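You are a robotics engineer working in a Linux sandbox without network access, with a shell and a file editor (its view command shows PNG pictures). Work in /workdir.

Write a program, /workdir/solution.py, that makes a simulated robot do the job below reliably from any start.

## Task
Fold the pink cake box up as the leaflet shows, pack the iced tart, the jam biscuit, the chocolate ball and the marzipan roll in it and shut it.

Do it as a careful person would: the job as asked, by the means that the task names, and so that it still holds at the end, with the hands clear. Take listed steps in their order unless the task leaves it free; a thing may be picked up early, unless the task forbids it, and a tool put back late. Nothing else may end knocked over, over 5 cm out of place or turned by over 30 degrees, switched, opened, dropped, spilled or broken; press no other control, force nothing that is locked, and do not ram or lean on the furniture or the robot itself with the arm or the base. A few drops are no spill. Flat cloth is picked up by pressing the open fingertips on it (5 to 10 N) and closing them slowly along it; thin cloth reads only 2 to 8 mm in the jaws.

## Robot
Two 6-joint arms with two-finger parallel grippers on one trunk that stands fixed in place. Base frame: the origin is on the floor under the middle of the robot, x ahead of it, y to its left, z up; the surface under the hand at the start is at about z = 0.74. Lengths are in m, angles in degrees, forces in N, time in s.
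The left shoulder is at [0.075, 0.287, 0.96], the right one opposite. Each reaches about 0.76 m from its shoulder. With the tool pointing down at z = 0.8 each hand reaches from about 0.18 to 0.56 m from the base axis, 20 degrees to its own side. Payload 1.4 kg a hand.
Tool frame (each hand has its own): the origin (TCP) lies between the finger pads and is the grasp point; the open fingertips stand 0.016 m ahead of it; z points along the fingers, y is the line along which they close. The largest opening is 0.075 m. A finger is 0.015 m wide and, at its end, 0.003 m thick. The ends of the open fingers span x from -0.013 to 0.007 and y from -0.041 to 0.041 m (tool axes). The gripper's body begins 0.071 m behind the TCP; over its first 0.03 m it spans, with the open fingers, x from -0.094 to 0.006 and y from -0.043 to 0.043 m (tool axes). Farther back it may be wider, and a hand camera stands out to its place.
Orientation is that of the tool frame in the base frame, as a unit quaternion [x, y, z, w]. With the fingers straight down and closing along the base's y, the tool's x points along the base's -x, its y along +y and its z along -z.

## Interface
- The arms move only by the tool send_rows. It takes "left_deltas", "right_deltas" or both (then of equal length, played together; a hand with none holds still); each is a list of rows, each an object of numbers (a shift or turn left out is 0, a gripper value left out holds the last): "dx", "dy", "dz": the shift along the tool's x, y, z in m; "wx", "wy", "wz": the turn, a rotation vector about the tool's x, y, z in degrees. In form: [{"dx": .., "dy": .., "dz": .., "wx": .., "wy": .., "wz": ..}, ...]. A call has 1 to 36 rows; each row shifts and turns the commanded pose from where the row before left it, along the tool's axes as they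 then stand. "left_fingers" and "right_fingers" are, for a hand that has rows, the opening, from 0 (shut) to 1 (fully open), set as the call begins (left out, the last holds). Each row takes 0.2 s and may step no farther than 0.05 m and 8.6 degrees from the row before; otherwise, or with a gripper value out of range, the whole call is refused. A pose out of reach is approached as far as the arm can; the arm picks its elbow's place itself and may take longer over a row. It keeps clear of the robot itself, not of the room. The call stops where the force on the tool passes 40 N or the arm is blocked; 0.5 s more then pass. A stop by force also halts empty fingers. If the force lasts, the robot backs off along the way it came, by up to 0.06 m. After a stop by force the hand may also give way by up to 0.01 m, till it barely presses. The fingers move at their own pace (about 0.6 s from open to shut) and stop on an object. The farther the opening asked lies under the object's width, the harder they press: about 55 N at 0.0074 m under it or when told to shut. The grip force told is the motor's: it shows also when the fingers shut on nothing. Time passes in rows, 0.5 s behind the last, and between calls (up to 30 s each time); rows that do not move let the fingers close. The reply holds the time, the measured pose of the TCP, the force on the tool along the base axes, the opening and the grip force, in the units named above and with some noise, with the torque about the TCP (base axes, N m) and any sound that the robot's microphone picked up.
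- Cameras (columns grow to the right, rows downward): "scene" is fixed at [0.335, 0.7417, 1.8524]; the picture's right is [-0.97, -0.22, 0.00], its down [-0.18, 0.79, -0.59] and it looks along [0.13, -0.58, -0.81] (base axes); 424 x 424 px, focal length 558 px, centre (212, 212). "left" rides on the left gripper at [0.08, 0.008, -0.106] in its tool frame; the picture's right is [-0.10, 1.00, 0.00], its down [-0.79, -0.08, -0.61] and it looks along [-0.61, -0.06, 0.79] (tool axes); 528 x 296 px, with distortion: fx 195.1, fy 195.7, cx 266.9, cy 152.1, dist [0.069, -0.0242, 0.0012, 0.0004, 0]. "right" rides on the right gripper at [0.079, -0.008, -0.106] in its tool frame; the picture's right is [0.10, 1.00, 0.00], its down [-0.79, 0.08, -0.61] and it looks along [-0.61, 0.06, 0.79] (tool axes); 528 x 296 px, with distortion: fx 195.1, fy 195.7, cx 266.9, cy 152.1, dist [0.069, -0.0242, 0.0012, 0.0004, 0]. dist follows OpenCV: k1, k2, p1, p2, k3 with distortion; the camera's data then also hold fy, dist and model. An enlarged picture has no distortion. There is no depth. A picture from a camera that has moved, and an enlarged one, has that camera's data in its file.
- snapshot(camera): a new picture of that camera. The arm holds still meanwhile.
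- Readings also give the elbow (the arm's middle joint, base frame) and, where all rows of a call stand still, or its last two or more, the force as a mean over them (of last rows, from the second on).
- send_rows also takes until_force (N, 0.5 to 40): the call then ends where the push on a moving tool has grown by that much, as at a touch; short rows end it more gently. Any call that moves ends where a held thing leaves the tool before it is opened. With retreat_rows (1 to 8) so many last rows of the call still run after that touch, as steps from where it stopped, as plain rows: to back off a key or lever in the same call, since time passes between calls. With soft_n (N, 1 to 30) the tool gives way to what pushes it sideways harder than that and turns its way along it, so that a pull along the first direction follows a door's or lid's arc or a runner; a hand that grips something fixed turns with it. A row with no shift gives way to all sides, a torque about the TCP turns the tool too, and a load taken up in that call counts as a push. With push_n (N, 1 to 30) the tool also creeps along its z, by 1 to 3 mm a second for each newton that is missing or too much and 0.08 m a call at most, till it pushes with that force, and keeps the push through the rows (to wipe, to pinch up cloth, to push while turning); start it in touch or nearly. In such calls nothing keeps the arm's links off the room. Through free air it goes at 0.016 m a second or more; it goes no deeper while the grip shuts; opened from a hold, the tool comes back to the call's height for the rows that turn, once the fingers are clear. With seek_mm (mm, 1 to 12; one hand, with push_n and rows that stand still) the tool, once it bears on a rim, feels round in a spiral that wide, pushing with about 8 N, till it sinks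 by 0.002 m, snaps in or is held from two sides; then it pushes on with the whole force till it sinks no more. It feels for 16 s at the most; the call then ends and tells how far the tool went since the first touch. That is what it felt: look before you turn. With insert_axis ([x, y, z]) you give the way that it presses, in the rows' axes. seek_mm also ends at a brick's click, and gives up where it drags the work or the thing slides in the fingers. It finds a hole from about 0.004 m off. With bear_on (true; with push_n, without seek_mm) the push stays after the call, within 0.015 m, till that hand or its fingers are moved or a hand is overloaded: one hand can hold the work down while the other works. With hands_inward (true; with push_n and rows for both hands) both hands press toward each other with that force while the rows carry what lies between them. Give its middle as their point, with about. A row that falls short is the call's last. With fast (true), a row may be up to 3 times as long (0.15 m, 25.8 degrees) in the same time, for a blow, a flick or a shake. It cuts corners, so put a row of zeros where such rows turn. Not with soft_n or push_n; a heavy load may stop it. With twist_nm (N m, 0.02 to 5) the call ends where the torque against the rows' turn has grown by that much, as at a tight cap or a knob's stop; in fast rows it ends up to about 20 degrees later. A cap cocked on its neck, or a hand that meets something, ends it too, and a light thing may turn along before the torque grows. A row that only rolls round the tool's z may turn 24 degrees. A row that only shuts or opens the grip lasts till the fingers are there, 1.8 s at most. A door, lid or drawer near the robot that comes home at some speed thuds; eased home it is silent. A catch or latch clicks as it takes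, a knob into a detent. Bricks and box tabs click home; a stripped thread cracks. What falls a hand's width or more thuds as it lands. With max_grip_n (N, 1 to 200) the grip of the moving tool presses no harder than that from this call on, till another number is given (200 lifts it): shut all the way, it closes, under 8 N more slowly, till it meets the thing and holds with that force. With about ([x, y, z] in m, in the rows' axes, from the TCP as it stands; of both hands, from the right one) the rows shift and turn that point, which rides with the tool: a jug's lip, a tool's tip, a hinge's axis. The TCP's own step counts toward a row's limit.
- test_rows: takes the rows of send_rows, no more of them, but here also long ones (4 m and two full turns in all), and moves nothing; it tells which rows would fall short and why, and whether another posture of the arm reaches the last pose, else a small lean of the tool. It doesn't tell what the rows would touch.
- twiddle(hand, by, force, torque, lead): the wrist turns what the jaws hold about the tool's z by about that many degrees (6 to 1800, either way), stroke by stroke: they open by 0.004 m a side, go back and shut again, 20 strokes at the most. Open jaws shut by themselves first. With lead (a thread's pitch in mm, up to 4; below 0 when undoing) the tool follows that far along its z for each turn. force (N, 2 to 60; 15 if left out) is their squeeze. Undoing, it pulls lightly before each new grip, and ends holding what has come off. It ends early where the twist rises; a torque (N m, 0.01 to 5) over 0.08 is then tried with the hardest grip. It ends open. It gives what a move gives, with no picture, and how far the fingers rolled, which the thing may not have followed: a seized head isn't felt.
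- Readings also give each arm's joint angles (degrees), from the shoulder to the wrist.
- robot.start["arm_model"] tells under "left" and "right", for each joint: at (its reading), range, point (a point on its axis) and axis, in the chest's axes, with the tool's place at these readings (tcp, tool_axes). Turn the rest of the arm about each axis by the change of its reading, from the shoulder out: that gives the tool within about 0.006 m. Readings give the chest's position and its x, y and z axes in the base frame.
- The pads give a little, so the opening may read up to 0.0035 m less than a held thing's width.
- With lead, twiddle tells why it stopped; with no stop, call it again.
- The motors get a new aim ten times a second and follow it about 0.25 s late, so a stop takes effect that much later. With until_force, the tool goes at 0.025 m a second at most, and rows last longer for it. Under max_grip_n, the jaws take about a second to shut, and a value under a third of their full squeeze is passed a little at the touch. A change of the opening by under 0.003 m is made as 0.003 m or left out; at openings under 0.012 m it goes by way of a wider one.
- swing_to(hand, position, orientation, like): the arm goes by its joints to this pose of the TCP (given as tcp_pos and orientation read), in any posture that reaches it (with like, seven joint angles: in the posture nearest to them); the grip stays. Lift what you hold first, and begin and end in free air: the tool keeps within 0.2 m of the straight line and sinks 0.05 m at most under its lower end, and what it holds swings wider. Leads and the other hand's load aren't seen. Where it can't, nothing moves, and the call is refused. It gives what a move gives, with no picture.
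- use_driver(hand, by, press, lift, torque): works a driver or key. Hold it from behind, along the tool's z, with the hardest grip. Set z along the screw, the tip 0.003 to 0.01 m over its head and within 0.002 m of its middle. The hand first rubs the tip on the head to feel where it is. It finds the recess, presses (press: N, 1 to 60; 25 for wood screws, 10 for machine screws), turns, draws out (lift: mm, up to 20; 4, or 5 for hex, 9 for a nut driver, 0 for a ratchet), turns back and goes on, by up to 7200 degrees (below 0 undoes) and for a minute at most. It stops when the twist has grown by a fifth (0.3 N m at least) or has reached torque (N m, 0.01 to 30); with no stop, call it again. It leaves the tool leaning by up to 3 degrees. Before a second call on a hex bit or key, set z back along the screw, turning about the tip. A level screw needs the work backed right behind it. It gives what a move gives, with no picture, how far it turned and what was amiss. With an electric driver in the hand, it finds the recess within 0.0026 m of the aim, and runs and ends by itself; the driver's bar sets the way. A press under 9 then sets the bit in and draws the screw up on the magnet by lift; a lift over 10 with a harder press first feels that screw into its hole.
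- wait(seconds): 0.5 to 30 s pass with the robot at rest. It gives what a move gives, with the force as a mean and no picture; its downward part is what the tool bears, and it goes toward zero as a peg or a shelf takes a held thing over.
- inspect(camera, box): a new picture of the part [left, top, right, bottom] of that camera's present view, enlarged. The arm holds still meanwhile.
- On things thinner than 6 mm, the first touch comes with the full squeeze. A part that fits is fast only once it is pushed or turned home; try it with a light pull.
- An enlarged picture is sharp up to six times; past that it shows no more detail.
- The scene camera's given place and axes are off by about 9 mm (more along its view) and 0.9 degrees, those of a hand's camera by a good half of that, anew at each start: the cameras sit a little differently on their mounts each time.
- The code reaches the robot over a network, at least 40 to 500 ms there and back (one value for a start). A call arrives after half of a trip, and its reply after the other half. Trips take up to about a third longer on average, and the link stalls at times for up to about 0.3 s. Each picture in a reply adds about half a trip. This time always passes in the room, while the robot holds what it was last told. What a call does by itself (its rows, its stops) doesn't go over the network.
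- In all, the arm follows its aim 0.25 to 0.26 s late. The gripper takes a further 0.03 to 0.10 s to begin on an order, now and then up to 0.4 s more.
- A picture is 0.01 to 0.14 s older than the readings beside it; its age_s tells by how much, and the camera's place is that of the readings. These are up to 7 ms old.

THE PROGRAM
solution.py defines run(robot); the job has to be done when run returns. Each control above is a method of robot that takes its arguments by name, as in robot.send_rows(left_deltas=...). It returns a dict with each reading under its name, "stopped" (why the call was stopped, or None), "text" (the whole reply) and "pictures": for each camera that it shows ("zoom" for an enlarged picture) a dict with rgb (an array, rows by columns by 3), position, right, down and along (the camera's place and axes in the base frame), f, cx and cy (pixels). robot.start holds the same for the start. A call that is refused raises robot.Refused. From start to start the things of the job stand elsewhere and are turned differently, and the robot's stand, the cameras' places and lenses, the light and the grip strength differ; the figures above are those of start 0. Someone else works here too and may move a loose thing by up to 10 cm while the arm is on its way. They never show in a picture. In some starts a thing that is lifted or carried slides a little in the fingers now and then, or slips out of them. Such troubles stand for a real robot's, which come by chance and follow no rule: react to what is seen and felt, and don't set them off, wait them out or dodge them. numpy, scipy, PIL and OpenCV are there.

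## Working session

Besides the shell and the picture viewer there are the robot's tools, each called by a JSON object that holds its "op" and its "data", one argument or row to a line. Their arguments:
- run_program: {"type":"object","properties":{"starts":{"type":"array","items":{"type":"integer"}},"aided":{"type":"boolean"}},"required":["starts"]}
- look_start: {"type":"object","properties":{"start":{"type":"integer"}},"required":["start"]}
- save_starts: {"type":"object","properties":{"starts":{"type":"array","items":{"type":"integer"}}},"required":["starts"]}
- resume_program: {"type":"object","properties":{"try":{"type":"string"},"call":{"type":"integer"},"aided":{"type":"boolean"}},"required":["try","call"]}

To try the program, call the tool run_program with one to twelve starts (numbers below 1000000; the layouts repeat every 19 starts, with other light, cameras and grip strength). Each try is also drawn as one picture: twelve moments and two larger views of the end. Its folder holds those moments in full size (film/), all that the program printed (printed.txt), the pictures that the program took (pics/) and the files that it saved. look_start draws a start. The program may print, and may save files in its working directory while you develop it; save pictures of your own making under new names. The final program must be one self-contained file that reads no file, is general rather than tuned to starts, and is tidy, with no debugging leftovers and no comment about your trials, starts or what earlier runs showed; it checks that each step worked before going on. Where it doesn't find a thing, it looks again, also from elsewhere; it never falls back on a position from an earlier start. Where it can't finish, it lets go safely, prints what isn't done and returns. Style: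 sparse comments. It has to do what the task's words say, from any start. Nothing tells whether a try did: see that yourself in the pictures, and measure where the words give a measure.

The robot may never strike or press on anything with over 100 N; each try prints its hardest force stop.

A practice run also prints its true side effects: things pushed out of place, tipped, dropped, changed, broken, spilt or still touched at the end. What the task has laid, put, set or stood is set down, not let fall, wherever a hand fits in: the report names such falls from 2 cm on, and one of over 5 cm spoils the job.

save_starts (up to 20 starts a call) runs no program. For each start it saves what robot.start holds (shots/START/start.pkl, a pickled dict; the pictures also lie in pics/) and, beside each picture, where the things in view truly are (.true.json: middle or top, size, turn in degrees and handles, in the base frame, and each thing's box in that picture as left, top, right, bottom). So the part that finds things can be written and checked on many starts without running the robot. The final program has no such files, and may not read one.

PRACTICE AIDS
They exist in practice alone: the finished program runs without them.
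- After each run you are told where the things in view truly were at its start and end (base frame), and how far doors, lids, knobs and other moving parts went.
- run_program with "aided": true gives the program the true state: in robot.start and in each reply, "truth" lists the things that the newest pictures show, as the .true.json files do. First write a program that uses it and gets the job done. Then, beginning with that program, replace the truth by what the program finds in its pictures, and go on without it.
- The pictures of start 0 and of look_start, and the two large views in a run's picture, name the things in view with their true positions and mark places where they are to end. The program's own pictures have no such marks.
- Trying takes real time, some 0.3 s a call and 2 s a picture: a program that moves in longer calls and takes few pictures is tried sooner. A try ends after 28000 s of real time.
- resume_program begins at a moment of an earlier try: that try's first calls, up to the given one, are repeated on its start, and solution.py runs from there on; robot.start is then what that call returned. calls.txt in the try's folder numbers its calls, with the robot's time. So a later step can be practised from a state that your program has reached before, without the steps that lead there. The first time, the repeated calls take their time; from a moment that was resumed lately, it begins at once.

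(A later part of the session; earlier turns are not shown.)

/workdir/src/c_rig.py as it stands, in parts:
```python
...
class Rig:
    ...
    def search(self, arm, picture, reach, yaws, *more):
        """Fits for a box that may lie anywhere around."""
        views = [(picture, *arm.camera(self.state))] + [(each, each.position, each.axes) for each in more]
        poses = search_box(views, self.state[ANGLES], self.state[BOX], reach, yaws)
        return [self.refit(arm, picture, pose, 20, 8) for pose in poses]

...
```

```bash
cd /workdir; for s in 70671 72851 72970 72441 72228; do echo "=== $s"; sed -n '/== ck fold_left_side/,/== ck pack/p' runs/127_start$s/log.txt | cut -c1-200 | grep -E "plan|grip|offset|down|before|#|saw|RETRY" | head -60; done
```

```text
=== 70671
476 856s iced tart plan [ 12.  24. -60.  38.] | lid=-45(-45) lw=49(53) | [323 154  40]  [333 145  38]
478 869s saw 0.75 [ 2.2 -0.8  0. ] None | lid=-45(-45) lw=49(53) | [323 154  40]  [333 145  38]
480 870s saw 0.75 [0. 0. 0.] None | lid=-45(-45) lw=49(53) | [323 154  40]  [333 145  38]
483 878s before [-4.9 -0.4 -7.9] | lid=-45(-45) lw=49(53) | [323 154  40]  [333 145  38]
484 880s offset 3.0 -4.7 -7.6 | lid=-45(-45) lw=49(53) | [323 154  40]  [333 145  38]
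485 880s grip [ 5.9 -0.1  5.6] 3.3 N r [-204.5 -387.1   11.6] f [ 0.1 -0.2 -2. ] w46.2/3 | lid=-45(-45) lw=49(53) | [323 154  40]  [333 145  38]
495 894s down r [ 25.7 -34.3   0.6] f [ 0.   0.  -0.3] w46.2/3 | lid=-45(-44) | [323 154  40]  [333 144  38]
499 900s saw 0.91 [0.  0.7 0. ] None | lid=-45(-44) lw=49(54) | [323 154  40]  [333 144  38]
499 900s jam biscuit plan [13. 20. 90. 48.] | lid=-45(-44) lw=49(54) | [323 154  40]  [333 144  38]
501 906s saw 0.81 [3.8 0.8 0. ] None | lid=-45(-44) lw=49(54) | [323 154  40]  [333 144  38]
503 907s saw 0.81 [ 0.7 -1.5  0. ] None | lid=-45(-44) lw=49(54) | [323 154  40]  [333 144  38]
506 914s before [-7.3 -1.4 -4.6] | lid=-45(-44) lw=49(54) | [323 154  40]  [333 144  38]
  # 507 ['stopped in row 5 (right hand): the held thing left the tool; the commanded pose is now the measured one'] 'stopped in row 5 (right hand): the held thing left the tool
507 916s offset 1.5 7.8 -5.0 | lid=-45(-44) lw=49(54) | [323 154  40]  [333 144  38]
508 916s grip [3.2 0.  4.1] 5.6 N r [-221.9 -289.2    9. ] f [ 0.7  0.3 -3.8] w38.6/6 | lid=-45(-44) lw=49(54) | [323 154  40]  [333 144  38]
  # 509 ['stopped in row 1 (right hand): the held thing left the tool; the commanded pose is now the measured one'] 'stopped in row 1 (right hand): the held thing left the tool
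  # 510 ['stopped in row 2 (right hand): the held thing left the tool; the commanded pose is now the measured one'] 'stopped in row 2 (right hand): the held thing left the tool
516 930s jam biscuit plan [13. 20. 90. 48.] | lid=-45(-44) lw=49(54) | [323 154  40]  [333 144  38]
518 935s saw 0.80 [1.5 3.7 0. ] None | lid=-45(-44) lw=49(54) | [323 154  40]  [333 144  38]
520 937s saw 0.81 [ 0.  -0.8  0. ] None | lid=-45(-44) lw=49(54) | [323 154  40]  [333 144  38]
523 944s before [ 0.5  0.1 -6.5] | lid=-45(-44) lw=49(54) | [323 154  40]  [333 144  38]
  # 524 ['stopped in row 4 (right hand): the held thing left the tool; the commanded pose is now the measured one'] 'stopped in row 4 (right hand): the held thing left the tool
524 945s offset 0.1 1.0 -7.0 | lid=-45(-44) lw=49(54) | [323 154  40]  [333 144  38]
525 945s grip [2.5 0.1 6.5] 1.1 N r [-220.8 -289.    11. ] f [-0.5  0.5 -1.2] w40.6/1 | lid=-45(-44) lw=49(54) | [323 154  40]  [333 144  38]
534 963s jam biscuit plan [13. 20. 90. 48.] | lid=-45(-44) lw=49(54) | [323 154  40]  [333 144  38]
536 967s saw 0.80 [2.2 4.5 0. ] None | lid=-45(-44) lw=49(54) | [323 154  40]  [333 144  38]
538 969s saw 0.80 [0. 0. 0.] None | lid=-45(-44) lw=49(54) | [323 154  40]  [333 144  38]
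541 976s before [-1.3 -0.1 -5.4] | lid=-45(-44) lw=49(54) | [323 154  40]  [333 144  38]
  # 542 ['stopped in row 4 (right hand): the held thing left the tool; the commanded pose is now the measured one'] 'stopped in row 4 (right hand): the held thing left the tool
542 977s offset 1.0 2.5 -6.7 | lid=-45(-44) lw=49(54) | [323 154  40]  [333 144  38]
543 977s grip [3.2 0.1 6. ] 0.8 N r [-218.2 -289.5   10.7] f [ 0.9  0.6 -3.4] w40.9/1 | lid=-45(-44) lw=49(54) | [323 154  40]  [333 144  38]
548 987s jam biscuit plan [13. 20. 80. 48.] | lid=-45(-44) lw=49(54) | [323 154  40]  [333 144  38]
550 992s saw 0.83 [53.2  3.   0. ] None | lid=-45(-44) lw=49(54) | [323 154  40]  [333 144  38]
550 992s jam biscuit plan [13. 20. 60. 48.] | lid=-45(-44) lw=49(54) | [323 154  40]  [333 144  38]
552 997s saw 0.81 [10.5 -0.8  0. ] None | lid=-45(-44) lw=49(54) | [323 154  40]  [333 144  38]
554 998s saw 0.83 [-0.7 -0.7  0. ] None | lid=-45(-44) lw=49(54) | [323 154  40]  [333 144  38]
557 1006s before [-2.5 -0.1 -6.9] | lid=-45(-44) lw=49(54) | [323 154  40]  [333 144  38]
558 1008s offset 1.9 2.1 -7.0 | lid=-45(-44) lw=49(54) | [323 154  40]  [333 144  38]
559 1008s grip [4.2 0.  5.9] 1.4 N r [-168.9 -330.8   11. ] f [ 0.2 -0.1 -1.9] w41.3/1 | lid=-45(-44) lw=49(54) | [323 154  40]  [333 144  38]
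569 1026s down r [-169.1 -330.6    1.4] f [-0.   0.1  0.4] w41.3/1 | lid=-45(-44) lw=49(54) | [323 154  40]  [332 143  38]
RETRY 572 Failure('the box is not where it was') ['pack', 'pack_cake', 'put']
582 1050s jam biscuit plan [13. 20. 60. 48.] | lid=-45(-46) lw=49(50) | [323 154  40]  [336 143  38]
584 1054s saw 0.82 [-1.5 -3.8  0. ] None | lid=-45(-46) lw=49(50) | [323 154  40]  [336 143  38]
586 1056s saw 0.81 [-0.7 -1.5  0. ] None | lid=-45(-46) lw=49(50) | [323 154  40]  [336 143  38]
589 1063s before [-2.7  0.1 -6.1] | lid=-45(-46) lw=49(50) | [323 154  40]  [336 143  38]
  # 590 ['stopped in row 3 (right hand): the held thing left the tool; the commanded pose is now the measured one'] 'stopped in row 3 (right hand): the held thing left the tool
590 1065s offset 1.4 3.1 -7.0 | lid=-45(-46) lw=49(50) | [323 154  40]  [336 143  38]
591 1065s grip [3.7 0.  6.1] 2.3 N r [-171.5 -333.5   11. ] f [-0.3  0.2 -1.4] w39.3/2 | lid=-45(-46) lw=49(50) | [323 154  40]  [336 143  38]
601 1079s down r [-21.3  30.9   1.2] f [ 0.4  0.1 -0.8] w39.3/2 |  | [323 154  40]  [335 142  38]
605 1085s saw 0.57 [2.2 3.  0. ] None | lid=-45(-44) lw=49(51) | [323 154  40]  [335 142  38]
605 1085s chocolate ball plan [12. 28. 50. 48.] | lid=-45(-44) lw=49(51) | [323 154  40]  [335 142  38]
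607 1090s saw 0.84 [7.5 0.7 0. ] None | lid=-45(-44) lw=49(51) | [323 154  40]  [335 142  38]
609 1092s saw 0.82 [-1.5 -3.   0. ] None | lid=-45(-44) lw=49(51) | [323 154  40]  [335 142  38]
612 1100s before [ -7.3  -0.6 -10.6] | lid=-45(-44) lw=49(51) | [323 154  40]  [335 142  38]
  # 613 ['stopped in row 3 (right hand): the held thing left the tool; the commanded pose is now the measured one'] 'stopped in row 3 (right hand): the held thing left the tool
613 1101s offset 5.2 3.9 -10.4 | lid=-45(-44) lw=49(51) | [323 154  40]  [335 142  38]
614 1101s grip [8.5 0.1 7.2] 3.8 N r [ -80.6 -356.1   14.4] f [ 0.3  0.2 -1.4] w34.7/4 | lid=-45(-44) lw=49(51) | [323 154  40]  [335 142  38]
624 1115s down r [25.  45.8  0.8] f [-0.1 -0.1 -0.1] w34.7/4 | lid=-45(-44) lw=49(52) | [323 154  40]  [335 141  37]
628 1121s saw 0.57 [3.  4.5 0. ] None | lid=-45(-44) lw=49(52) | [323 154  40]  [335 141  37]
628 1121s marzipan roll plan [ 12.  20.  58. 127.] | lid=-45(-44) lw=49(52) | [323 154  40]  [335 141  37]
=== 72851
  look#355 l ok=True shift 7 n335 sp0.004 bare0.01 su6 0.9s lw=4(22)
  look#362 l ok=True shift 3 n355 sp0.000 bare0.00 su4 0.1s lw=4(21)
367 603s iced tart plan [ 12.  28. -40.  38.] | lid=-43(-42) lw=4(21) | [327 146  41]  [335 141  38]
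369 607s saw 0.79 [-2.2 -0.8  0. ] None | lid=-43(-42) lw=4(21) | [327 146  41]  [335 141  38]
371 608s saw 0.79 [-0.8  0.7  0. ] None | lid=-43(-42) lw=4(21) | [327 146  41]  [335 141  38]
374 616s before [-1.9 -1.  -4.9] | lid=-43(-42) lw=4(21) | [327 146  41]  [335 141  38]
375 618s offset 1.7 -2.0 -6.0 | lid=-43(-42) lw=4(21) | [327 146  41]  [335 141  38]
376 618s grip [4.3 0.  4.5] 2.7 N r [-161.2 -531.5   10. ] f [ 0.5 -1.  -1.5] w46.4/3 | lid=-43(-42) lw=4(21) | [327 146  41]  [335 141  38]
  look#379 r ok=True shift 10 n92 sp0.000 bare0.01 su10 0.0s lw=4(20)
386 632s down r [ 27.4 -35.5   2.1] f [ 0.3 -0.1 -0.7] w46.4/3 | lid=-43(-46) | [327 146  41]  [337 143  39]
390 636s saw 0.90 [0.8 0.  0. ] None | lid=-43(-46) | [327 146  41]  [337 143  39]
390 636s jam biscuit plan [13. 20.  0. 49.] | lid=-43(-46) | [327 146  41]  [337 143  39]
392 641s saw 0.74 [-5.2 -1.5  0. ] None | lid=-43(-46) lw=4(16) | [327 146  41]  [337 143  39]
394 642s saw 0.67 [-1.5  0.8  0. ] None | lid=-43(-46) lw=4(16) | [327 146  41]  [337 143  39]
397 650s before [-1.  -0.5 -4.1] | lid=-43(-46) lw=4(16) | [327 146  41]  [337 143  39]
  # 398 ['stopped in row 4 (right hand): the held thing left the tool; the commanded pose is now the measured one'] 'stopped in row 4 (right hand): the held thing left the tool
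398 652s offset 1.7 -0.6 -4.7 | lid=-43(-46) lw=4(16) | [327 146  41]  [337 143  39]
399 652s grip [3.2 0.  3.8] 1.5 N r [-135.  -435.8    8.7] f [ 0.2  0.1 -0.2] w40.7/2 | lid=-43(-46) lw=4(16) | [327 146  41]  [337 143  39]
415 684s jam biscuit plan [13. 20. 40. 49.] | lid=-43(-46) lw=4(16) | [327 146  41]  [337 143  39]
417 688s saw 0.78 [3.8 7.5 0. ] None | lid=-43(-46) lw=4(16) | [327 146  41]  [337 143  39]
419 689s saw 0.80 [-0.8  3.8  0. ] None | lid=-43(-46) lw=4(16) | [327 146  41]  [337 143  39]
422 696s before [ 1.2 -0.9 -3.4] | lid=-43(-46) lw=4(16) | [327 146  41]  [337 143  39]
  # 423 ['stopped in row 5 (right hand): the held thing left the tool; the commanded pose is now the measured one'] 'stopped in row 5 (right hand): the held thing left the tool
423 698s offset 1.0 -1.9 -4.2 | lid=-43(-46) lw=4(16) | [327 146  41]  [337 143  39]
424 698s grip [2.4 0.  3.6] 1.0 N r [   6.8 -174.1    4.2] f [ 0.3  0.1 -0.8] w40.9/1 | lid=-43(-46) lw=4(16) | [327 146  41]  [337 143  39]
437 725s jam biscuit plan [13. 20. 40. 49.] | lid=-43(-46) lw=4(16) | [327 146  41]  [337 143  39]
439 729s saw 0.77 [3.  7.5 0. ] None | lid=-43(-46) lw=4(16) | [327 146  41]  [337 143  39]
441 730s saw 0.78 [-1.5  2.3  0. ] None | lid=-43(-46) lw=4(16) | [327 146  41]  [337 143  39]
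444 738s before [-5.5 -3.4 -7.9] | lid=-43(-46) lw=4(16) | [327 146  41]  [337 143  39]
  # 445 ['stopped in row 4 (right hand): the held thing left the tool; the commanded pose is now the measured one'] 'stopped in row 4 (right hand): the held thing left the tool
445 739s offset 7.2 2.2 -8.7 | lid=-43(-46) lw=4(16) | [327 146  41]  [337 143  39]
446 739s grip [6.8 0.  6.7] 3.5 N r [  11.8 -177.2    8.7] f [ 0.4 -0.3 -2.3] w40.7/4 | lid=-43(-46) lw=4(16) | [327 146  41]  [337 143  39]
462 768s jam biscuit plan [13. 20. 40. 49.] | lid=-43(-46) lw=4(16) | [327 146  41]  [337 143  39]
464 772s saw 0.76 [2.3 6.8 0. ] None | lid=-43(-46) lw=4(16) | [327 146  41]  [337 143  39]
466 773s saw 0.77 [-1.5  2.3  0. ] None | lid=-43(-46) lw=4(16) | [327 146  41]  [337 143  39]
469 781s before [-5.1 -4.6 -6.7] | lid=-43(-46) lw=4(16) | [327 146  41]  [337 143  39]
  # 470 ['stopped in row 3 (right hand): the held thing left the tool; the commanded pose is now the measured one'] 'stopped in row 3 (right hand): the held thing left the tool
470 783s offset 7.4 0.9 -7.4 | lid=-43(-46) lw=4(16) | [327 146  41]  [337 143  39]
471 783s grip [6.4 0.  5.5] 0.9 N r [   4.2 -176.8    7.4] f [ 0.6 -0.  -2.5] w41.2/1 | lid=-43(-46) lw=4(16) | [327 146  41]  [337 143  39]
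484 809s jam biscuit plan [13. 20. 40. 49.] | lid=-43(-46) lw=4(16) | [327 146  41]  [337 143  39]
486 813s saw 0.76 [2.3 6.8 0. ] None | lid=-43(-46) lw=4(16) | [327 146  41]  [337 143  39]
488 814s saw 0.76 [-1.5  3.   0. ] None | lid=-43(-46) lw=4(16) | [327 146  41]  [337 143  39]
491 822s before [-5.  -3.4 -7.4] | lid=-43(-46) lw=4(16) | [327 146  41]  [337 143  39]
  # 492 ['stopped in row 3 (right hand): the held thing left the tool; the commanded pose is now the measured one'] 'stopped in row 3 (right hand): the held thing left the tool
492 823s offset 6.1 -0.1 -7.7 | lid=-43(-46) lw=4(16) | [327 146  41]  [337 143  39]
493 823s grip [ 6.5 -0.   5.8] 2.2 N r [   3.4 -176.4    7.7] f [ 0.6 -0.1 -2.3] w39.3/2 | lid=-43(-46) lw=4(16) | [327 146  41]  [337 143  39]
  look#496 r ok=True shift 4 n178 sp0.000 bare0.03 su10 0.0s lw=4(11)
  look#498 r ok=True shift 4 n150 sp0.000 bare0.08 su13 0.0s lw=4(11)
503 834s down r [-20.   31.1   2.4] f [ 0.5  0.2 -1.2] w39.1/2 |  | [327 146  41]  [336 141  38]
507 838s saw 0.62 [3. 3. 0.] None | lid=-43(-42) lw=4(11) | [327 146  41]  [336 141  38]
507 838s chocolate ball plan [12. 28.  0. 48.] | lid=-43(-42) lw=4(11) | [327 146  41]  [336 141  38]
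509 844s saw 0.85 [ 3.  -4.5  0. ] None | lid=-43(-42) lw=4(11) | [327 146  41]  [336 141  38]
511 846s saw 0.83 [-3.8 -1.5  0. ] None | lid=-43(-42) lw=4(11) | [327 146  41]  [336 141  38]
514 854s before [-1.2 -0.3 -4.8] | lid=-43(-42) lw=4(11) | [327 146  41]  [336 140  38]
  # 515 ['stopped in row 4 (right hand): the held thing left the tool; the commanded pose is now the measured one'] 'stopped in row 4 (right hand): the held thing left the tool
515 856s offset 2.2 -0.1 -5.6 | lid=-43(-42) lw=4(11) | [327 146  41]  [336 140  38]
516 856s grip [4.6 0.  3.9] 3.0 N r [ -64.4 -578.3    9.6] f [-0.   0.2  0.4] w34.7/3 | lid=-43(-42) lw=4(11) | [327 146  41]  [336 140  38]
526 870s down r [25.  46.3  2.9] f [ 0.5 -0.  -0.9] w34.9/3 | lid=-43(-42) lw=4(7) | [327 146  41]  [336 140  38]
530 874s saw 0.54 [ 9.  12.8  0. ] None | lid=-43(-42) lw=4(7) | [327 146  41]  [336 140  38]
530 874s marzipan roll plan [ 12.  20.  18. 128.] | lid=-43(-42) lw=4(7) | [327 146  41]  [336 140  38]
=== 72970
  look#372 l ok=True shift 3 n315 sp0.017 bare0.02 su5 0.8s lw=8(22)
  look#379 l ok=True shift 5 n309 sp0.000 bare0.00 su3 0.1s lw=8(21)
382 641s iced tart plan [ 12.  28. -60.  38.] | lid=-45(-45) lw=8(21) | [329 158  41]  [337 144  38]
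384 653s saw 0.72 [1.5 0.8 0. ] None | lid=-45(-45) lw=8(21) | [329 158  41]  [337 144  38]
386 654s saw 0.75 [-0.7  0.7  0. ] None | lid=-45(-45) lw=8(21) | [329 158  41]  [337 144  38]
389 661s before [-4.  -0.7 -6.1] | lid=-45(-45) lw=8(20) | [329 158  41]  [337 144  38]
390 663s offset 1.7 -3.7 -6.2 | lid=-45(-45) lw=8(20) | [329 158  41]  [337 144  38]
391 663s grip [ 4.4 -0.   4.6] 2.7 N r [-202.8 -382.3   10.2] f [ 0.2 -0.7 -1.5] w46.0/3 | lid=-45(-45) lw=8(20) | [329 158  41]  [337 144  38]
  look#394 r ok=True shift 7 n152 sp0.000 bare0.00 su6 0.1s lw=8(17)
401 677s down r [ 27.3 -35.1   1.9] f [-0.2 -0.1 -0.3] w46.0/4 | lid=-45(-46) rt=96(89) ri=85(89) | [329 158  41]  [338 146  38]
405 682s saw 0.89 [0.8 2.3 0. ] None | lid=-45(-46) rt=96(89) ri=85(89) | [329 158  41]  [338 146  38]
405 682s jam biscuit plan [13. 20. 90. 48.] | lid=-45(-46) rt=96(89) ri=85(89) | [329 158  41]  [338 146  38]
407 687s saw 0.76 [-0.7 -1.5  0. ] None | lid=-45(-46) lw=8(14) rt=96(89) | [329 158  41]  [338 146  38]
409 688s saw 0.76 [ 0.7 -1.5  0. ] None | lid=-45(-46) lw=8(14) rt=96(89) | [329 158  41]  [338 146  38]
412 694s before [-2.4 -0.2 -5.3] | lid=-45(-46) lw=8(14) rt=96(89) ri=85(89) | [329 158  41]  [338 146  38]
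  # 413 ['stopped in row 2 (right hand): the held thing left the tool; the commanded pose is now the measured one'] 'stopped in row 2 (right hand): the held thing left the tool
413 696s offset 1.9 3.2 -5.9 | lid=-45(-46) lw=8(14) rt=96(89) ri=85(89) | [329 158  41]  [338 146  38]
414 696s grip [3.8 0.  4.9] 1.0 N r [-235.2 -282.8    9.9] f [ 1.   0.1 -4.6] w41.0/1 | lid=-45(-46) lw=8(14) rt=96(89) ri=85(89) | [329 158  41]  [338 146  38]
419 706s jam biscuit plan [13. 20. 90. 48.] | lid=-45(-46) lw=8(14) rt=96(89) | [329 158  41]  [338 146  38]
421 711s saw 0.76 [3.  2.2 0. ] None | lid=-45(-46) lw=8(14) rt=96(89) | [329 158  41]  [338 146  38]
423 713s saw 0.76 [0. 0. 0.] None | lid=-45(-46) lw=8(14) rt=96(89) ri=85(89) | [329 158  41]  [338 146  38]
426 719s before [-2.3 -1.3 -5.6] | lid=-45(-46) lw=8(14) rt=96(89) ri=85(89) | [329 158  41]  [338 146  38]
  # 427 ['stopped in row 2 (right hand): the held thing left the tool; the commanded pose is now the measured one'] 'stopped in row 2 (right hand): the held thing left the tool
427 720s offset 2.2 2.5 -6.2 | lid=-45(-46) lw=8(14) rt=96(89) ri=85(89) | [329 158  41]  [338 146  38]
428 720s grip [4.2 0.  5.1] 2.0 N r [-230.6 -281.1   10.2] f [-0.3  0.2 -1.5] w39.8/2 | lid=-45(-46) lw=8(14) rt=96(89) ri=85(89) | [329 158  41]  [338 146  38]
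438 733s down r [-21.6  29.9   2.1] f [ 0.1  0.1 -0.6] w39.8/2 | rt=96(89) ri=85(89) | [329 158  41]  [338 147  39]
442 738s saw 0.51 [1.5 2.3 0. ] None | lid=-45(-44) lw=8(11) rt=96(89) ri=85(89) | [329 158  41]  [338 147  39]
442 738s chocolate ball plan [ 12.  28. -20.  49.] | lid=-45(-44) lw=8(11) rt=96(89) ri=85(89) | [329 158  41]  [338 147  39]
444 743s saw 0.77 [3.8 0.7 0. ] None | lid=-45(-44) lw=8(11) rt=96(89) ri=85(89) | [329 158  41]  [338 147  39]
446 745s saw 0.70 [0.  0.8 0. ] None | lid=-45(-44) lw=8(11) rt=96(89) ri=85(89) | [329 158  41]  [338 147  39]
449 753s before [-6.1 -1.2 -8.4] | lid=-45(-43) lw=8(11) rt=96(89) ri=85(89) | [329 158  41]  [338 147  38]
450 755s offset 5.6 -3.7 -8.7 | lid=-45(-43) lw=8(11) rt=96(89) ri=85(89) | [329 158  41]  [338 147  38]
451 755s grip [ 7.7 -0.   5.8] 2.4 N r [ -92.5 -352.6   12.7] f [ 0.7 -0.4 -1.9] w35.9/2 | lid=-45(-43) lw=8(11) rt=96(89) ri=85(89) | [329 158  41]  [338 147  38]
461 768s down r [24.4 45.4  1.6] f [-0.   0.2 -0.4] w35.9/3 | lid=-45(-43) lw=8(10) ri=85(89) | [329 158  41]  [339 147  38]
465 773s saw 0.55 [-3.7  0.   0. ] None | lid=-45(-43) lw=8(10) rt=96(89) | [329 158  41]  [339 147  38]
465 773s marzipan roll plan [ 12.  20.  60. 128.] | lid=-45(-43) lw=8(10) rt=96(89) | [329 158  41]  [339 147  38]
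467 777s saw 0.67 [ 0.7 -2.2  0. ] 56.5 | lid=-45(-43) lw=8(10) rt=96(89) ri=85(89) | [329 158  41]  [339 147  38]
469 779s saw 0.61 [-0.8  0.   0. ] 56.5 | lid=-45(-43) lw=8(10) rt=96(89) ri=85(89) | [329 158  41]  [339 147  38]
472 786s before [-4.  -2.4 -6.8] | lid=-45(-43) lw=8(10) rt=96(89) ri=85(89) | [329 158  41]  [339 147  38]
473 788s offset 4.3 1.6 -7.8 | lid=-45(-43) lw=8(10) rt=96(89) ri=85(89) | [329 158  41]  [339 147  38]
474 788s grip [6.4 0.  5.9] 3.0 N r [-117.8 -256.    11.8] f [ 1.1  0.2 -2.8] w22.6/3 | lid=-45(-43) lw=8(10) rt=96(89) ri=85(89) | [329 158  41]  [339 147  38]
484 802s down r [-24.6 -35.2   1.3] f [ 0.4  0.2 -0.9] w22.6/2 | rt=96(89) ri=85(89) | [329 158  41]  [338 145  38]
488 806s saw 0.75 [-5.2  2.2  0. ] 128.5 | lid=-45(-43) rt=96(89) ri=85(89) | [329 158  41]  [338 145  38]
=== 72441
  look#400 l ok=True shift 4 n325 sp0.000 bare0.01 su13 0.1s lw=9(25)
  look#407 l ok=True shift 4 n292 sp0.008 bare0.00 su5 0.1s lw=9(27)
410 716s iced tart plan [ 12.  28. -20.  38.] | lid=-43(-43) lw=9(27) | [344 128  36]  [334 137  38]
412 727s saw 0.85 [0.8 3.  0. ] None | lw=9(27) | [344 128  36]  [334 137  38]
414 729s saw 0.85 [0.  0.7 0. ] None | lw=9(27) | [344 128  36]  [334 137  38]
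417 737s before [-3.4 -0.5 -7.1] | lw=9(27) | [344 128  36]  [334 137  38]
418 739s offset 3.4 -1.6 -7.2 | lw=9(27) | [344 128  36]  [334 137  38]
419 739s grip [ 6.4 -0.   4.7] 3.2 N r [ -75.7 -323.5   11.2] f [ 0.2 -0.1 -1.1] w46.4/3 | lw=9(27) | [344 128  36]  [334 137  38]
  look#422 r ok=True shift 5 n124 sp0.000 bare0.01 su4 0.0s lw=9(26)
429 752s down r [ 25.9 -33.    2.2] f [ 0.3  0.  -0.9] w46.4/2 | lid=-43(-44) | [344 128  36]  [334 138  38]
433 757s saw 0.89 [0.8 2.2 0. ] None | lid=-43(-44) | [344 128  36]  [334 138  38]
433 757s jam biscuit plan [13. 20. 10. 48.] | lid=-43(-44) | [344 128  36]  [334 138  38]
435 762s saw 0.76 [3.8 0.  0. ] None | lid=-43(-44) lw=9(23) | [344 128  36]  [334 138  38]
437 764s saw 0.72 [ 0.  -0.7  0. ] None | lid=-43(-44) lw=9(23) | [344 128  36]  [334 138  38]
440 772s before [-4.9 -1.1 -8.5] | lid=-43(-44) lw=9(23) | [344 128  36]  [334 137  38]
441 774s offset 5.7 -0.7 -7.8 | lid=-43(-44) lw=9(23) | [344 128  36]  [334 137  38]
442 774s grip [ 6.5 -0.   5.8] 2.9 N r [ -64.  -416.7   11.8] f [-0.1 -0.1 -1. ] w41.0/3 | lid=-43(-44) lw=9(23) | [344 128  36]  [334 137  38]
  look#447 r ok=True shift 2 n175 sp0.016 bare0.10 su3 0.6s
452 788s down r [-22.6  30.8   3.8] f [ 0.6  0.1 -1.5] w41.0/3 |  | [344 128  36]  [333 136  38]
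456 794s saw 0.61 [2.3 3.7 0. ] None | lid=-43(-42) lw=9(18) | [344 128  36]  [333 136  38]
456 794s chocolate ball plan [12. 28. 70. 48.] | lid=-43(-42) lw=9(18) | [344 128  36]  [333 136  38]
458 799s saw 0.85 [-2.3 -3.   0. ] None | lid=-43(-42) lw=9(18) | [344 128  36]  [333 136  38]
460 801s saw 0.86 [-0.7 -3.   0. ] None | lid=-43(-42) lw=9(18) | [344 128  36]  [333 136  38]
463 808s before [-2.   0.4 -6. ] | lid=-43(-42) lw=9(18) | [344 128  36]  [333 136  38]
  # 464 ['stopped in row 4 (right hand): the held thing left the tool; the commanded pose is now the measured one'] 'stopped in row 4 (right hand): the held thing left the tool
464 810s offset 1.5 2.8 -6.4 | lid=-43(-42) lw=9(18) | [344 128  36]  [333 136  38]
465 810s grip [4.3 0.  4.9] 1.1 N r [-200.2 -342.1   10.4] f [ 0.8  0.1 -2.6] w35.6/1 | lid=-43(-42) lw=9(18) | [344 128  36]  [333 136  38]
470 820s chocolate ball plan [12. 28. 70. 48.] | lw=9(18) | [344 128  36]  [333 136  38]
472 825s saw 0.84 [ 2.3 -2.9  0. ] None | lid=-43(-42) lw=9(18) | [344 128  36]  [333 136  38]
474 827s saw 0.85 [ 0.7 -0.8  0. ] None | lid=-43(-42) lw=9(18) | [344 128  36]  [333 136  38]
477 834s before [-5.4  1.2 -5.6] | lid=-43(-42) lw=9(18) | [344 128  36]  [333 136  38]
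478 836s offset 0.6 5.9 -5.6 | lid=-43(-42) lw=9(18) | [344 128  36]  [333 136  38]
479 836s grip [3.2 0.1 4.6] 0.8 N r [-194.9 -347.     9.6] f [-0.4  0.6 -0.1] w35.6/1 | lid=-43(-42) lw=9(18) | [344 128  36]  [333 136  38]
484 845s chocolate ball plan [12. 28. 70. 48.] | lid=-43(-42) lw=9(18) | [344 128  36]  [333 136  38]
486 849s saw 0.85 [-1.5  3.   0. ] None | lid=-43(-42) lw=9(18) | [344 128  36]  [333 136  38]
488 851s saw 0.83 [0.  1.5 0. ] None | lid=-43(-42) lw=9(18) | [344 128  36]  [333 136  38]
491 858s before [-3.5 -1.5 -5.7] | lid=-43(-42) lw=9(18) | [344 128  36]  [333 136  38]
492 860s offset 2.3 3.3 -6.0 | lid=-43(-42) lw=9(18) | [344 128  36]  [333 136  38]
493 860s grip [4.8 0.  4.2] 0.2 N r [-190.3 -346.9   10. ] f [ 0.2  0.2 -0.9] w36.0/0 | lid=-43(-42) lw=9(18) | [344 128  36]  [333 136  38]
498 870s chocolate ball plan [12. 28. 70. 48.] | lid=-43(-42) lw=9(18) | [344 128  36]  [333 136  38]
500 874s saw 0.85 [-1.5  1.5  0. ] None | lid=-43(-42) lw=9(18) | [344 128  36]  [333 136  38]
502 876s saw 0.84 [0.7 0.8 0. ] None | lid=-43(-42) lw=9(18) | [344 128  36]  [333 136  38]
505 883s before [-2.1 -1.  -5.5] | lid=-43(-42) lw=9(18) | [344 128  36]  [333 136  38]
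506 885s offset 2.4 2.5 -5.3 | lid=-43(-42) lw=9(18) | [344 128  36]  [333 136  38]
507 885s grip [4.6 0.1 3.5] 0.0 N r [-189.8 -348.5    9.3] f [-0.6  0.3  0.7] w36.7/0 | lid=-43(-42) lw=9(18) | [344 128  36]  [333 136  38]
512 895s chocolate ball plan [12. 28. 70. 48.] | lw=9(18) | [344 128  36]  [333 136  38]
514 900s saw 0.85 [ 3.  -0.7  0. ] None | lid=-43(-42) lw=9(18) | [344 128  36]  [333 136  38]
516 902s saw 0.85 [0.  0.7 0. ] None | lid=-43(-42) lw=9(18) | [344 128  36]  [333 136  38]
519 909s before [-1.5 -2.7 -6.1] | lid=-43(-42) lw=9(18) | [344 128  36]  [333 136  38]
520 911s offset 3.4 0.9 -6.4 | lid=-43(-42) lw=9(18) | [344 128  36]  [333 136  38]
521 911s grip [6. 0. 4.] 0.2 N r [-188.9 -346.5   10.4] f [-0.   0.1 -0.7] w35.6/0 | lid=-43(-42) lw=9(18) | [344 128  36]  [333 136  38]
526 920s chocolate ball plan [12. 28. 70. 48.] | lid=-43(-42) lw=9(18) | [344 128  36]  [333 136  38]
528 924s saw 0.85 [-0.8  2.2  0. ] None | lid=-43(-42) lw=9(18) | [344 128  36]  [333 136  38]
530 926s saw 0.85 [-0.7 -0.7  0. ] None | lid=-43(-42) lw=9(18) | [344 128  36]  [333 136  38]
533 933s before [-2.7  1.7 -6.8] | lid=-43(-42) lw=9(18) | [344 128  36]  [333 136  38]
534 935s offset -0.5 3.2 -7.0 | lid=-43(-42) lw=9(18) | [344 128  36]  [333 136  38]
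535 935s grip [2.8 0.1 6.4] 0.6 N r [-192.8 -351.5   11. ] f [ 0.7  0.2 -2.5] w35.6/1 | lid=-43(-42) lw=9(18) | [344 128  36]  [333 136  38]
540 944s chocolate ball plan [12. 28. 70. 48.] | lid=-43(-42) lw=9(18) | [344 128  36]  [333 136  38]
542 949s saw 0.84 [-1.5  1.5  0. ] None | lid=-43(-42) lw=9(18) | [344 128  36]  [333 136  38]
544 950s saw 0.86 [0.  1.5 0. ] None | lid=-43(-42) lw=9(18) | [344 128  36]  [333 136  38]
=== 72228
  look#377 l ok=True shift 5 n292 sp0.010 bare0.01 su6 0.8s lw=10(23)
  look#384 l ok=True shift 2 n333 sp0.020 bare0.01 su3 0.8s lw=10(23)
391 662s iced tart plan [ -2. -20. -50.  60.] | lid=-46(-51) lw=10(23) rt=86(89) | [347 141  40]  [337 140  39]
393 667s saw 0.66 [-2.2  1.5  0. ] None | lw=10(23) rt=86(89) ri=94(89) | [347 141  40]  [337 140  39]
395 669s saw 0.67 [0. 0. 0.] None | lw=10(23) rt=86(89) ri=94(89) | [347 141  40]  [337 140  39]
398 675s before [-0.3 -0.2 -4.6] | lw=10(23) rt=86(89) ri=94(89) | [347 141  40]  [336 140  39]
399 677s offset 0.4 -2.3 -4.9 | lw=10(23) rt=86(89) ri=94(89) | [347 141  40]  [336 140  39]
400 677s grip [-1.3 -0.   4.8] 2.5 N r [-271.1 -126.9    8.9] f [-0.2 -0.2  0.4] w46.2/2 | lw=10(23) rt=86(89) ri=94(89) | [347 141  40]  [336 140  39]
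406 687s down r [-272.4 -204.8    4.8] f [-0.4 -0.1 -1.8] w46.2/3 | lw=10(23) rt=86(89) ri=94(89) | [347 141  40]  [336 140  39]
410 692s saw 0.63 [-1.5 -1.5  0. ] None | lw=10(23) rt=86(89) ri=94(89) | [347 141  40]  [336 140  39]
410 692s iced tart plan [10. 24. 70. 39.] | lw=10(23) rt=86(89) ri=94(89) | [347 141  40]  [336 140  39]
412 696s saw 0.70 [0.8 1.5 0. ] None | lid=-46(-51) lw=10(23) rt=86(89) | [347 141  40]  [336 140  39]
414 697s saw 0.67 [ 0.  -0.7  0. ] None | lw=10(23) rt=86(89) ri=94(89) | [347 141  40]  [336 140  39]
417 704s before [-4.7 -0.9 -4.6] | lw=10(23) rt=86(89) ri=94(89) | [347 141  40]  [337 140  39]
  # 418 ['stopped in row 4 (right hand): the held thing left the tool; the commanded pose is now the measured one'] 'stopped in row 4 (right hand): the held thing left the tool
418 706s offset 4.0 4.9 -5.1 | lw=10(23) rt=86(89) ri=94(89) | [347 141  40]  [337 140  39]
419 706s grip [5.7 0.  3. ] 1.6 N r [-261.  -206.     9.1] f [ 1.7  0.3 -5.7] w45.8/2 | lw=10(23) rt=86(89) ri=94(89) | [347 141  40]  [337 140  39]
  look#422 r ok=True shift 6 n109 sp0.000 bare0.02 su6 0.0s lw=10(22)
432 727s jam biscuit plan [13. 20. 70. 49.] | lid=-46(-50) lw=10(20) rt=86(89) ri=94(89) | [347 141  40]  [338 141  39]
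434 731s saw 0.76 [ 4.5 -2.2  0. ] None | tuck=0(3) lw=10(20) rt=86(89) ri=94(89) | [347 141  40]  [338 141  39]
436 733s saw 0.76 [-0.7 -0.7  0. ] None | tuck=0(3) lw=10(20) rt=86(89) ri=94(89) | [347 141  40]  [338 141  39]
439 739s before [-1.4 -3.3 -5.3] | tuck=0(3) lw=10(20) rt=86(89) ri=94(89) | [347 141  40]  [338 141  39]
440 741s offset 4.0 0.7 -5.7 | tuck=0(3) lw=10(20) rt=86(89) ri=94(89) | [347 141  40]  [338 141  39]
441 741s grip [5.7 0.  3.9] 2.7 N r [-191.7 -182.3    9.7] f [ 0.5  0.2 -1.7] w41.3/3 | tuck=0(3) lw=10(20) rt=86(89) ri=94(89) | [347 141  40]  [338 141  39]
451 754s down r [-22.   30.    2.5] f [ 0.6  0.5 -1.3] w41.3/4 | ri=94(89) | [347 141  40]  [338 141  39]
455 759s saw 0.59 [3.7 3.8 0. ] None | lid=-46(-46) lw=10(14) rt=86(89) | [347 141  40]  [338 141  39]
455 759s chocolate ball plan [ -0. -20.  50. -30.] | lid=-46(-46) lw=10(14) rt=86(89) | [347 141  40]  [338 141  39]
457 765s saw 0.71 [-1.5 -0.8  0. ] None | lid=-46(-46) lw=10(14) | [347 141  40]  [338 141  39]
459 766s saw 0.71 [-0.7  0.7  0. ] None | lid=-46(-46) lw=10(14) | [347 141  40]  [338 141  39]
462 772s before [-1.1  0.3 -4.1] | lid=-46(-47) lw=10(14) | [347 141  40]  [338 141  39]
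  # 463 ['stopped in row 2 (right hand): the held thing left the tool; the commanded pose is now the measured one'] 'stopped in row 2 (right hand): the held thing left the tool
463 774s offset 2.2 1.9 -4.5 | lid=-46(-47) lw=10(14) | [347 141  40]  [338 141  39]
464 774s grip [ 0.6 -0.   4.9] 3.3 N r [-349.3 -222.1    8.5] f [-0.5 -0.1 -2. ] w35.0/3 | lid=-46(-47) lw=10(14) | [347 141  40]  [338 141  39]
470 783s down r [-204.6 -177.8    1.4] f [-0.2 -0.6  1. ] w35.0/3 | lw=10(14) rt=86(89) ri=94(89) | [347 141  40]  [338 141  39]
474 788s saw 0.78 [-2.3 -1.5  0. ] None | lw=10(14) rt=86(89) ri=94(89) | [347 141  40]  [338 141  39]
474 788s chocolate ball plan [12. 28. 90. 49.] | lw=10(14) rt=86(89) ri=94(89) | [347 141  40]  [338 141  39]
476 794s saw 0.76 [ 2.3 -3.   0. ] None | lw=10(14) rt=86(89) ri=94(89) | [347 141  40]  [338 141  39]
478 795s saw 0.77 [ 0.8 -3.   0. ] None | lw=10(14) rt=86(89) ri=94(89) | [347 141  40]  [338 141  39]
481 801s before [-6.3 -3.5 -6.7] | lw=10(14) rt=86(89) ri=94(89) | [347 141  40]  [338 141  39]
  # 482 ['stopped in row 4 (right hand): the held thing left the tool; the commanded pose is now the measured one'] 'stopped in row 4 (right hand): the held thing left the tool
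482 803s offset 3.9 6.5 -7.0 | lw=10(14) rt=86(89) ri=94(89) | [347 141  40]  [338 141  39]
483 803s grip [6.8 0.1 4.3] 3.4 N r [-193.7 -184.1   11. ] f [-0.   0.2 -1.3] w35.4/3 | lw=10(14) rt=86(89) ri=94(89) | [347 141  40]  [338 141  39]
493 816s down r [24.7 44.6  1.7] f [ 0.5  0.3 -0.8] w35.4/3 | lid=-46(-46) lw=10(12) ri=94(89) | [347 141  40]  [340 141  39]
497 821s saw 0.55 [5.2 9.  0. ] None | lid=-46(-46) lw=10(12) rt=86(89) | [347 141  40]  [340 141  39]
497 821s marzipan roll plan [ 12.  16.  96. 129.] | lid=-46(-46) lw=10(12) rt=86(89) | [347 141  40]  [340 141  39]
499 826s saw 0.69 [ 1.5 -3.8  0. ] 87.0 | lid=-46(-46) lw=10(12) rt=86(89) | [347 141  40]  [340 141  39]
501 828s saw 0.71 [ 0.7 -0.7  0. ] 88.5 | lid=-46(-46) lw=10(12) rt=86(89) | [347 141  40]  [340 141  39]
504 834s before [-4.   0.5 -3.4] | lid=-46(-46) lw=10(13) | [347 141  40]  [341 141  39]
505 836s offset 0.2 4.1 -3.6 | lid=-46(-46) lw=10(13) | [347 141  40]  [341 141  39]
506 836s grip [1.2 0.  3.4] 3.3 N r [-267.  -284.2    7.6] f [-0.2  0.3  0. ] w22.6/3 | lid=-46(-46) lw=10(13) | [347 141  40]  [341 141  39]
516 850s down r [-23.3 -37.    2.9] f [ 0.8  0.4 -1.9] w22.6/3 | rt=86(89) ri=94(89) | [347 141  40]  [339 138  39]
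520 854s saw 0.74 [-1.4  5.2  0. ] 127.0 | lid=-46(-46) rt=86(89) ri=94(89) | [347 141  40]  [339 138  39]
```

```bash
cd /workdir; cat src/d_hands.py; ls runs/127_start72851; tail -30 runs/127_start72851/printed.txt
```

```text
# ---------------------------------------------------------------- moves; poses are in the box's frame

FREE_NEAR, FREE_FAR, FREE_RIGHT = 180, 628, 32
SURVEY_PLACES = (330, 190), (330, 330), (400, 60), (430, 220)


def hand(yaw, toward=X, lean=0):
    """Tool axes, fingers down: the camera behind the heading yaw, the tips swung by lean toward a direction."""
    return rot(np.cross(toward, Z), lean) @ rot(Z, yaw) @ DOWN


def pad(R, direction, opening=75):
    """The tool's point at the end of the finger pad that lies toward a direction."""
    return np.sign(R[:, 1] @ direction) * opening / 2 * Y


def lower_corner(R):
    return np.clip(-60 * R[2, 0], -5, 5) * X


def astride(inward, camera_side, skew=0):
    """Tool axes, on the flat blank, with a pad on each face of the card and the fingers pointing inward."""
    return rot(Z, skew) @ np.c_[camera_side, np.cross(inward, camera_side), inward]


def family(flap):
    return [flap] + [name for child, panel in PANELS.items() if panel[0] == flap for name in family(child)]


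class Hands(Rig):
    def note(self, *a):
        pass

    def rim(self):
        return place(self.state[ANGLES], RIM, RIM_OWNER)[0]

    def held(self, panel, point, R, shape=None):
        """The pose of a hand that holds a panel at a point of the flat blank."""
        o, F = panel_frames(self.angles(shape or {}))[panel]
        return o + F @ point, F @ R

    def go(self, arm, *poses, force=O, at=O, **options):
        return self.move(arm, *[self.aim(arm, *pose, force, at) for pose in poses], **options)

    def travel(self, arm, goal, opening):
        height = max(self.rim()[:, 2].max(), 40) + 30
        return self.move(arm, *self.transit(arm, goal, height), opening=opening, step=40, swing=8.2)

    def park(self, arm):
        for _ in range(3):
            if self.travel(arm, (vec(300, 460 if arm is self.left else -300, 950), DOWN), None):
                return

    def confirm(self, arm, *guesses):
        if not self.look(arm, *guesses):
            raise Failure('the box does not look as it should')

    def peer(self, arm, point, R, *guesses, at=O):
        """Goes to a pose by the box with open fingers and looks at it from there."""
        self.travel(arm, within_reach(arm.side, *self.aim(arm, point, R, at=at)), 75)
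        self.confirm(arm, *guesses)

    def hover(self, arm, point, R, *guesses, at=O):
        """Peers until the box is found where it was expected."""
        for _ in range(4):
            self.peer(arm, point, R, *guesses, at=at)
            if np.linalg.norm(self.where(arm, at) - point) < 15:
                return
        raise Failure(f'the {arm.name} hand does not get to the box')

    def survey(self, flaps=()):
        """Searches the table for the box, from several places if need be; the flaps named may stand anyhow."""
        arm = self.left
        for x, y in SURVEY_PLACES:
            self.travel(arm, within_reach(1, vec(x, y, 960), hand(0, X, -15)), 75)
            scene, picture = Picture(self.robot.snapshot(camera='scene')['pictures']['scene']), self.snapshot(arm)
            self.state[:2] = 400, y
            backing = lambda state: scene.agreement(*box_view(state, scene.position, scene.axes), state[ANGLES])
            best = max(self.search(arm, picture, 192, np.arange(-180, 180, 8), scene),
                       key=lambda fit: fit.score + backing(fit.state) / 25)
            if self.adopt([self.reshape(arm, picture, best, flaps)]):
                self.note('found', arm)
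                return
        raise Failure('the box is not to be found')

    def clear_hands(self):
        for arm in self.arms:
            if self.pose(arm)[0][2] < TABLE + 195:
                slack = self.aim_world(arm, *self.pose(arm))
                self.move(arm, slack, opening=min(75, arm.width + 22), max_grip_n=200, pause=3)
                self.withdraw(arm, 70)
            self.park(arm)

    def astray(self, pose):
        return np.linalg.norm(self.state[:2] - pose[:2]) > 30 or abs(self.state[2] - pose[2]) > 12

    def pin(self, arm, spot, R, force=12):
        """Holds the card down with the shut fingers."""
        at = lower_corner(R)
        self.hover(arm, spot - 95 * R[:, 2], R, at=at)
        self.go(arm, (spot - 85 * R[:, 2], R), at=at, opening=0, pause=1)
        self.go(arm, (spot - 13 * R[:, 2], R), at=at, step=20)
        touch, pressed = (self.aim(arm, spot + CARD * Z, R, -f * Z, at)[0] for f in (0, force))
        force *= 132 / max(132, np.linalg.norm(pressed - touch))
        self.go(arm, (spot + CARD * Z, R), at=at, step=5)
        for push in force * vec(1, 0.8, 0.6):
            self.move(arm, *[self.aim(arm, spot + CARD * Z, R, -f * push * Z, at) for f in (0.33, 0.67, 1)], step=12)
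            if not self.interrupted():
                return
        raise Failure(f'the {arm.name} hand cannot hold the box down')

    def withdraw(self, arm, distance=85, opening=None):
        """Lets off any push and draws the hand back along its fingers."""
        tip, R = self.pose(arm)
        back = within_reach(arm.side, *self.aim_world(arm, tip - distance * R[:, 2], R))
        self.move(arm, self.aim_world(arm, tip, R), back, opening=opening)

    def in_free_area(self, x, y, yaw, margin=0):
        """The nearest pose at which the box keeps off the robot, the tray and the leaflet."""
        reach = self.rim() @ rot(Z, yaw).T
        x = max(min(x, FREE_FAR - reach[:, 0].max()), FREE_NEAR - reach[:, 0].min())
        return vec(x, max(y, FREE_RIGHT + margin - reach[:, 1].min()), yaw)

    def check_grip(self, arm, flap):
        if self.interrupted() or not 0.4 < arm.width < 9:
            raise Failure(f'the {flap} is not in the fingers')

    def carry(self, arm, pose, goal):
        """Takes the box along to a pose (x, y, yaw) with a hand that holds a wall."""
        way, path = np.linspace(self.state[BOX], goal, 2 + int(abs(goal[2] - self.state[2]) / 12)), []
        for k, stage in enumerate(way):
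            self.state[BOX] = self.in_free_area(*stage, 24 * (0 < k < len(way) - 1))
            path.append(self.aim(arm, *pose))
        self.move(arm, *path, step=14, swing=5, pause=1)
        self.loosen(5, 3)
        self.check_grip(arm, 'wall')

    def drag(self, goal, force):
        """Slides the flat blank's middle to a place (x, y)."""
        arm, R = self.left, hand(-self.state[2])
        self.pin(arm, O, R, force)
        spot, pull = self.where(arm) * [1, 1, 0] + CARD * Z, O
        self.state[:2] = goal
        for _ in range(4):
            self.go(arm, (spot + pull, R), force=-force * Z, step=12, pause=1)
            lag = (spot - self.where(arm)) * [1, 1, 0]
            if np.linalg.norm(lag) < 6:
                break
            pull = pull + lag
        self.withdraw(arm)
        self.loosen(10, 5)
cakes.pkl
calls.txt
ck_fold_back.pkl
ck_fold_front.pkl
ck_fold_left_ears.pkl
ck_fold_left_side.pkl
ck_fold_right_side.pkl
ck_pack.pkl
ck_shut.pkl
ck_survey.pkl
film
film.png
log.txt
ov
pics
printed.txt
solution.py
```

```bash
cd /workdir; cat > gstat.py <<'E'
import glob,re,sys,numpy as np
lo,hi=int(sys.argv[1]),int(sys.argv[2])
D={}
for f in sorted(glob.glob('runs/*_start*/log.txt')):
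    n=int(f.split('/')[1].split('_')[0])
    if not lo<=n<=hi: continue
    name=None
    for l in open(f):
        m=re.search(r's (\w+ \w+) plan',l)
        if m: name=m.group(1)
        m=re.search(r's grip \[.*?\] ([\d.]+) N.* w([\d.]+)/',l)
        if m and name: D.setdefault(name,[]).append((float(m.group(2)),float(m.group(1))))
for k,v in D.items():
    v=np.array(v); print(k,len(v)); print(' w',np.percentile(v[:,0],[0,5,25,50,75,95,100]).round(1)); print(' f',np.percentile(v[:,1],[0,5,25,50,75,95,100]).round(1))
E
python3 gstat.py 95 119; grep -n "CAKES = " -A7 src/*.py; diff bak/src_114/f_pack.py src/f_pack.py; grep -n "def move" -A45 src/c_rig.py
```

```text
iced tart 43
 w [41.3 41.6 43.2 43.9 47.4 47.6 47.7]
 f [0.  0.  0.  0.1 2.1 2.4 2.5]
jam biscuit 17
 w [39.9 40.2 40.6 41.2 41.6 41.8 41.8]
 f [1.7 1.9 2.2 2.5 3.1 3.7 3.9]
chocolate ball 18
 w [33.8 34.1 34.8 35.7 36.4 36.6 36.7]
 f [2.  2.3 2.6 2.8 3.8 4.4 4.7]
marzipan roll 17
 w [20.5 20.6 21.3 21.9 22.7 22.9 22.9]
 f [2.  2.2 2.6 3.3 5.5 5.9 6.3]
src/b_vision.py:195:CAKES = {
src/b_vision.py-196-    'iced tart': Cake(54, 25, (26, -35), [
src/b_vision.py-197-        (PAPER, (20, 0), (26.5, 15)), (PASTRY, (25.5, 15), (24.5, 21)), (ICING, (21.5, 22), (17, 25))]),
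src/b_vision.py-198-    'jam biscuit': Cake(48, 24, (-22, 30), [
src/b_vision.py-199-        (PAPER, (18, 0), (23.5, 11)), (DOUGH, (22.5, 11), (21.5, 17), (15, 23)), (JAM, (9.5, 24))]),
src/b_vision.py-200-    'chocolate ball': Cake(42, 30, (24, 45), [
src/b_vision.py-201-        (PAPER, (15, 0), (19, 11)), (SPRINKLED, (17, 11), (15, 19), (6, 27))]),
src/b_vision.py-202-    'marzipan roll': Cake(26, 25, (-25, -36), [
3c3,5
< GRIP_HEIGHT, CARRY_HEIGHT, CAKE_GRIP = 2, 80, 3
---
> GRIP_HEIGHT, CARRY_HEIGHT = 2, 80
> # The cakes are soft: jaws shut to this share of a cake's width press with about 3 N.
> CAKE_GRIP = 0.85
61c63
<         """Searches for the cakes from above until the one named is found."""
---
>         """Searches for all cakes from above; the one named has to be among those found."""
73,75c75,78
<             if name in self.cakes:
<                 return
<         raise Failure(f'the {name} is not to be found')
---
>             if len(self.cakes) == len(CAKES):
>                 break
>         if name not in self.cakes:
>             raise Failure(f'the {name} is not to be found')
91c94
<         for lean in range(-20, 45, 4):
---
>         for lean in range(-20, 37, 4):
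146c149,151
<         self.move(arm, aim(0, -6 * Z), step=4, pause=1)
---
>         self.move(arm, aim(-3, -6 * Z), step=4, pause=1)
>         if self.where(arm, corner)[2] > find.foot[2] - TABLE + 7:
>             return None
153c158
<         self.move(arm, opening=0.8 * cake.width, max_grip_n=CAKE_GRIP, pause=6)
---
>         self.move(arm, opening=CAKE_GRIP * cake.width, pause=4)
200c205
<         self.move(arm, opening=CAKES[name].width + 4, max_grip_n=200, pause=1)
---
>         self.move(arm, opening=CAKES[name].width + 4, pause=1)
226c231
<                 self.move(self.right, opening=min(75, CAKES[name].width + 20), max_grip_n=200)
---
>                 self.move(self.right, opening=min(75, CAKES[name].width + 20))
189:    def move(self, arm, *path, opening=None, **options):
190-        return self.run({arm: list(path)}, openings=None if opening is None else {arm: opening}, **options)
191-
192-    def wait(self, seconds):
193-        self.take(self.robot.wait(seconds=seconds))
194-
195-    def transit(self, arm, goal, height):
196-        """Commands that rise to a height over the table, swing over by the joints and come down on the goal."""
197-        def raised(tip, R, share=1):
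198-            overhang = max(0, np.max(BALL_RADII[7:] - HAND_BALLS @ R[2]))
199-            return within_reach(arm.side, tip + share * max(0, TABLE + height + overhang - tip[2]) * Z, R)
200-
201-        def rise(tip, R):
202-            count = 1 + int(np.linalg.norm(raised(tip, R)[0] - tip) / 40)
203-            return [raised(tip, R, (k + 1) / count) for k in range(count)]
204-
205-        up, down = rise(*arm.command), rise(*goal)[::-1]
206-        first, last = inverse(arm.side, *up[-1]), inverse(arm.side, *down[0])
207-        n = int(np.ceil(max(np.abs(last - first).max() / 14, np.linalg.norm(down[0][0] - up[-1][0]) / 70, 1)))
208-        path = up + [raised(*forward(arm.side, first + (last - first) * k / n)) for k in range(1, n)] + down
209-        return [pose for before, pose in zip([arm.command] + path, path + [goal])
210-                if np.linalg.norm(pose[0] - before[0]) + np.linalg.norm(pose[1] - before[1]) > 1e-3]
211-
212-    def snapshot(self, arm):
213-        picture = Picture(self.robot.snapshot(camera=arm.name)['pictures'][arm.name])
214-        R = picture.axes @ arm.mount[1].T
215-        arm.joints = inverse(arm.side, picture.position - R @ arm.mount[0], R)
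216-        moved = np.minimum(np.abs(arm.joints - arm.looked_from) / 25, 1)
217-        self.covariance[arm.offsets, arm.offsets] += np.diag(0.04 * moved + 0.002)
218-        arm.looked_from = arm.joints
219-        if not self.stopped:
220-            arm.trim()
221-        if arm.width > 74 and arm.calibrations < 4:
222-            self.calibrate(arm, picture)
223-        return self.mask_hands(arm, picture)
224-
225-    def mask_hands(self, arm, picture):
226-        position, axes = arm.camera(self.state)
227-        for each in self.arms:
228-            tip, R = self.pose(each)
229-            hulls = [tip + hull @ R.T for hull in hand_hulls(each.width)]
230-            if each is not arm:
231-                balls = arm_balls(each.side, each.joints + self.state[each.offsets])
232-                hulls += [centre + 1.3 * radius * np.r_[np.eye(3), -np.eye(3)]
233-                          for centre, radius in zip(balls, BALL_RADII[:12])]
234-            picture.hide([(hull - position) @ axes for hull in hulls], 5 if each is arm else 12)
```

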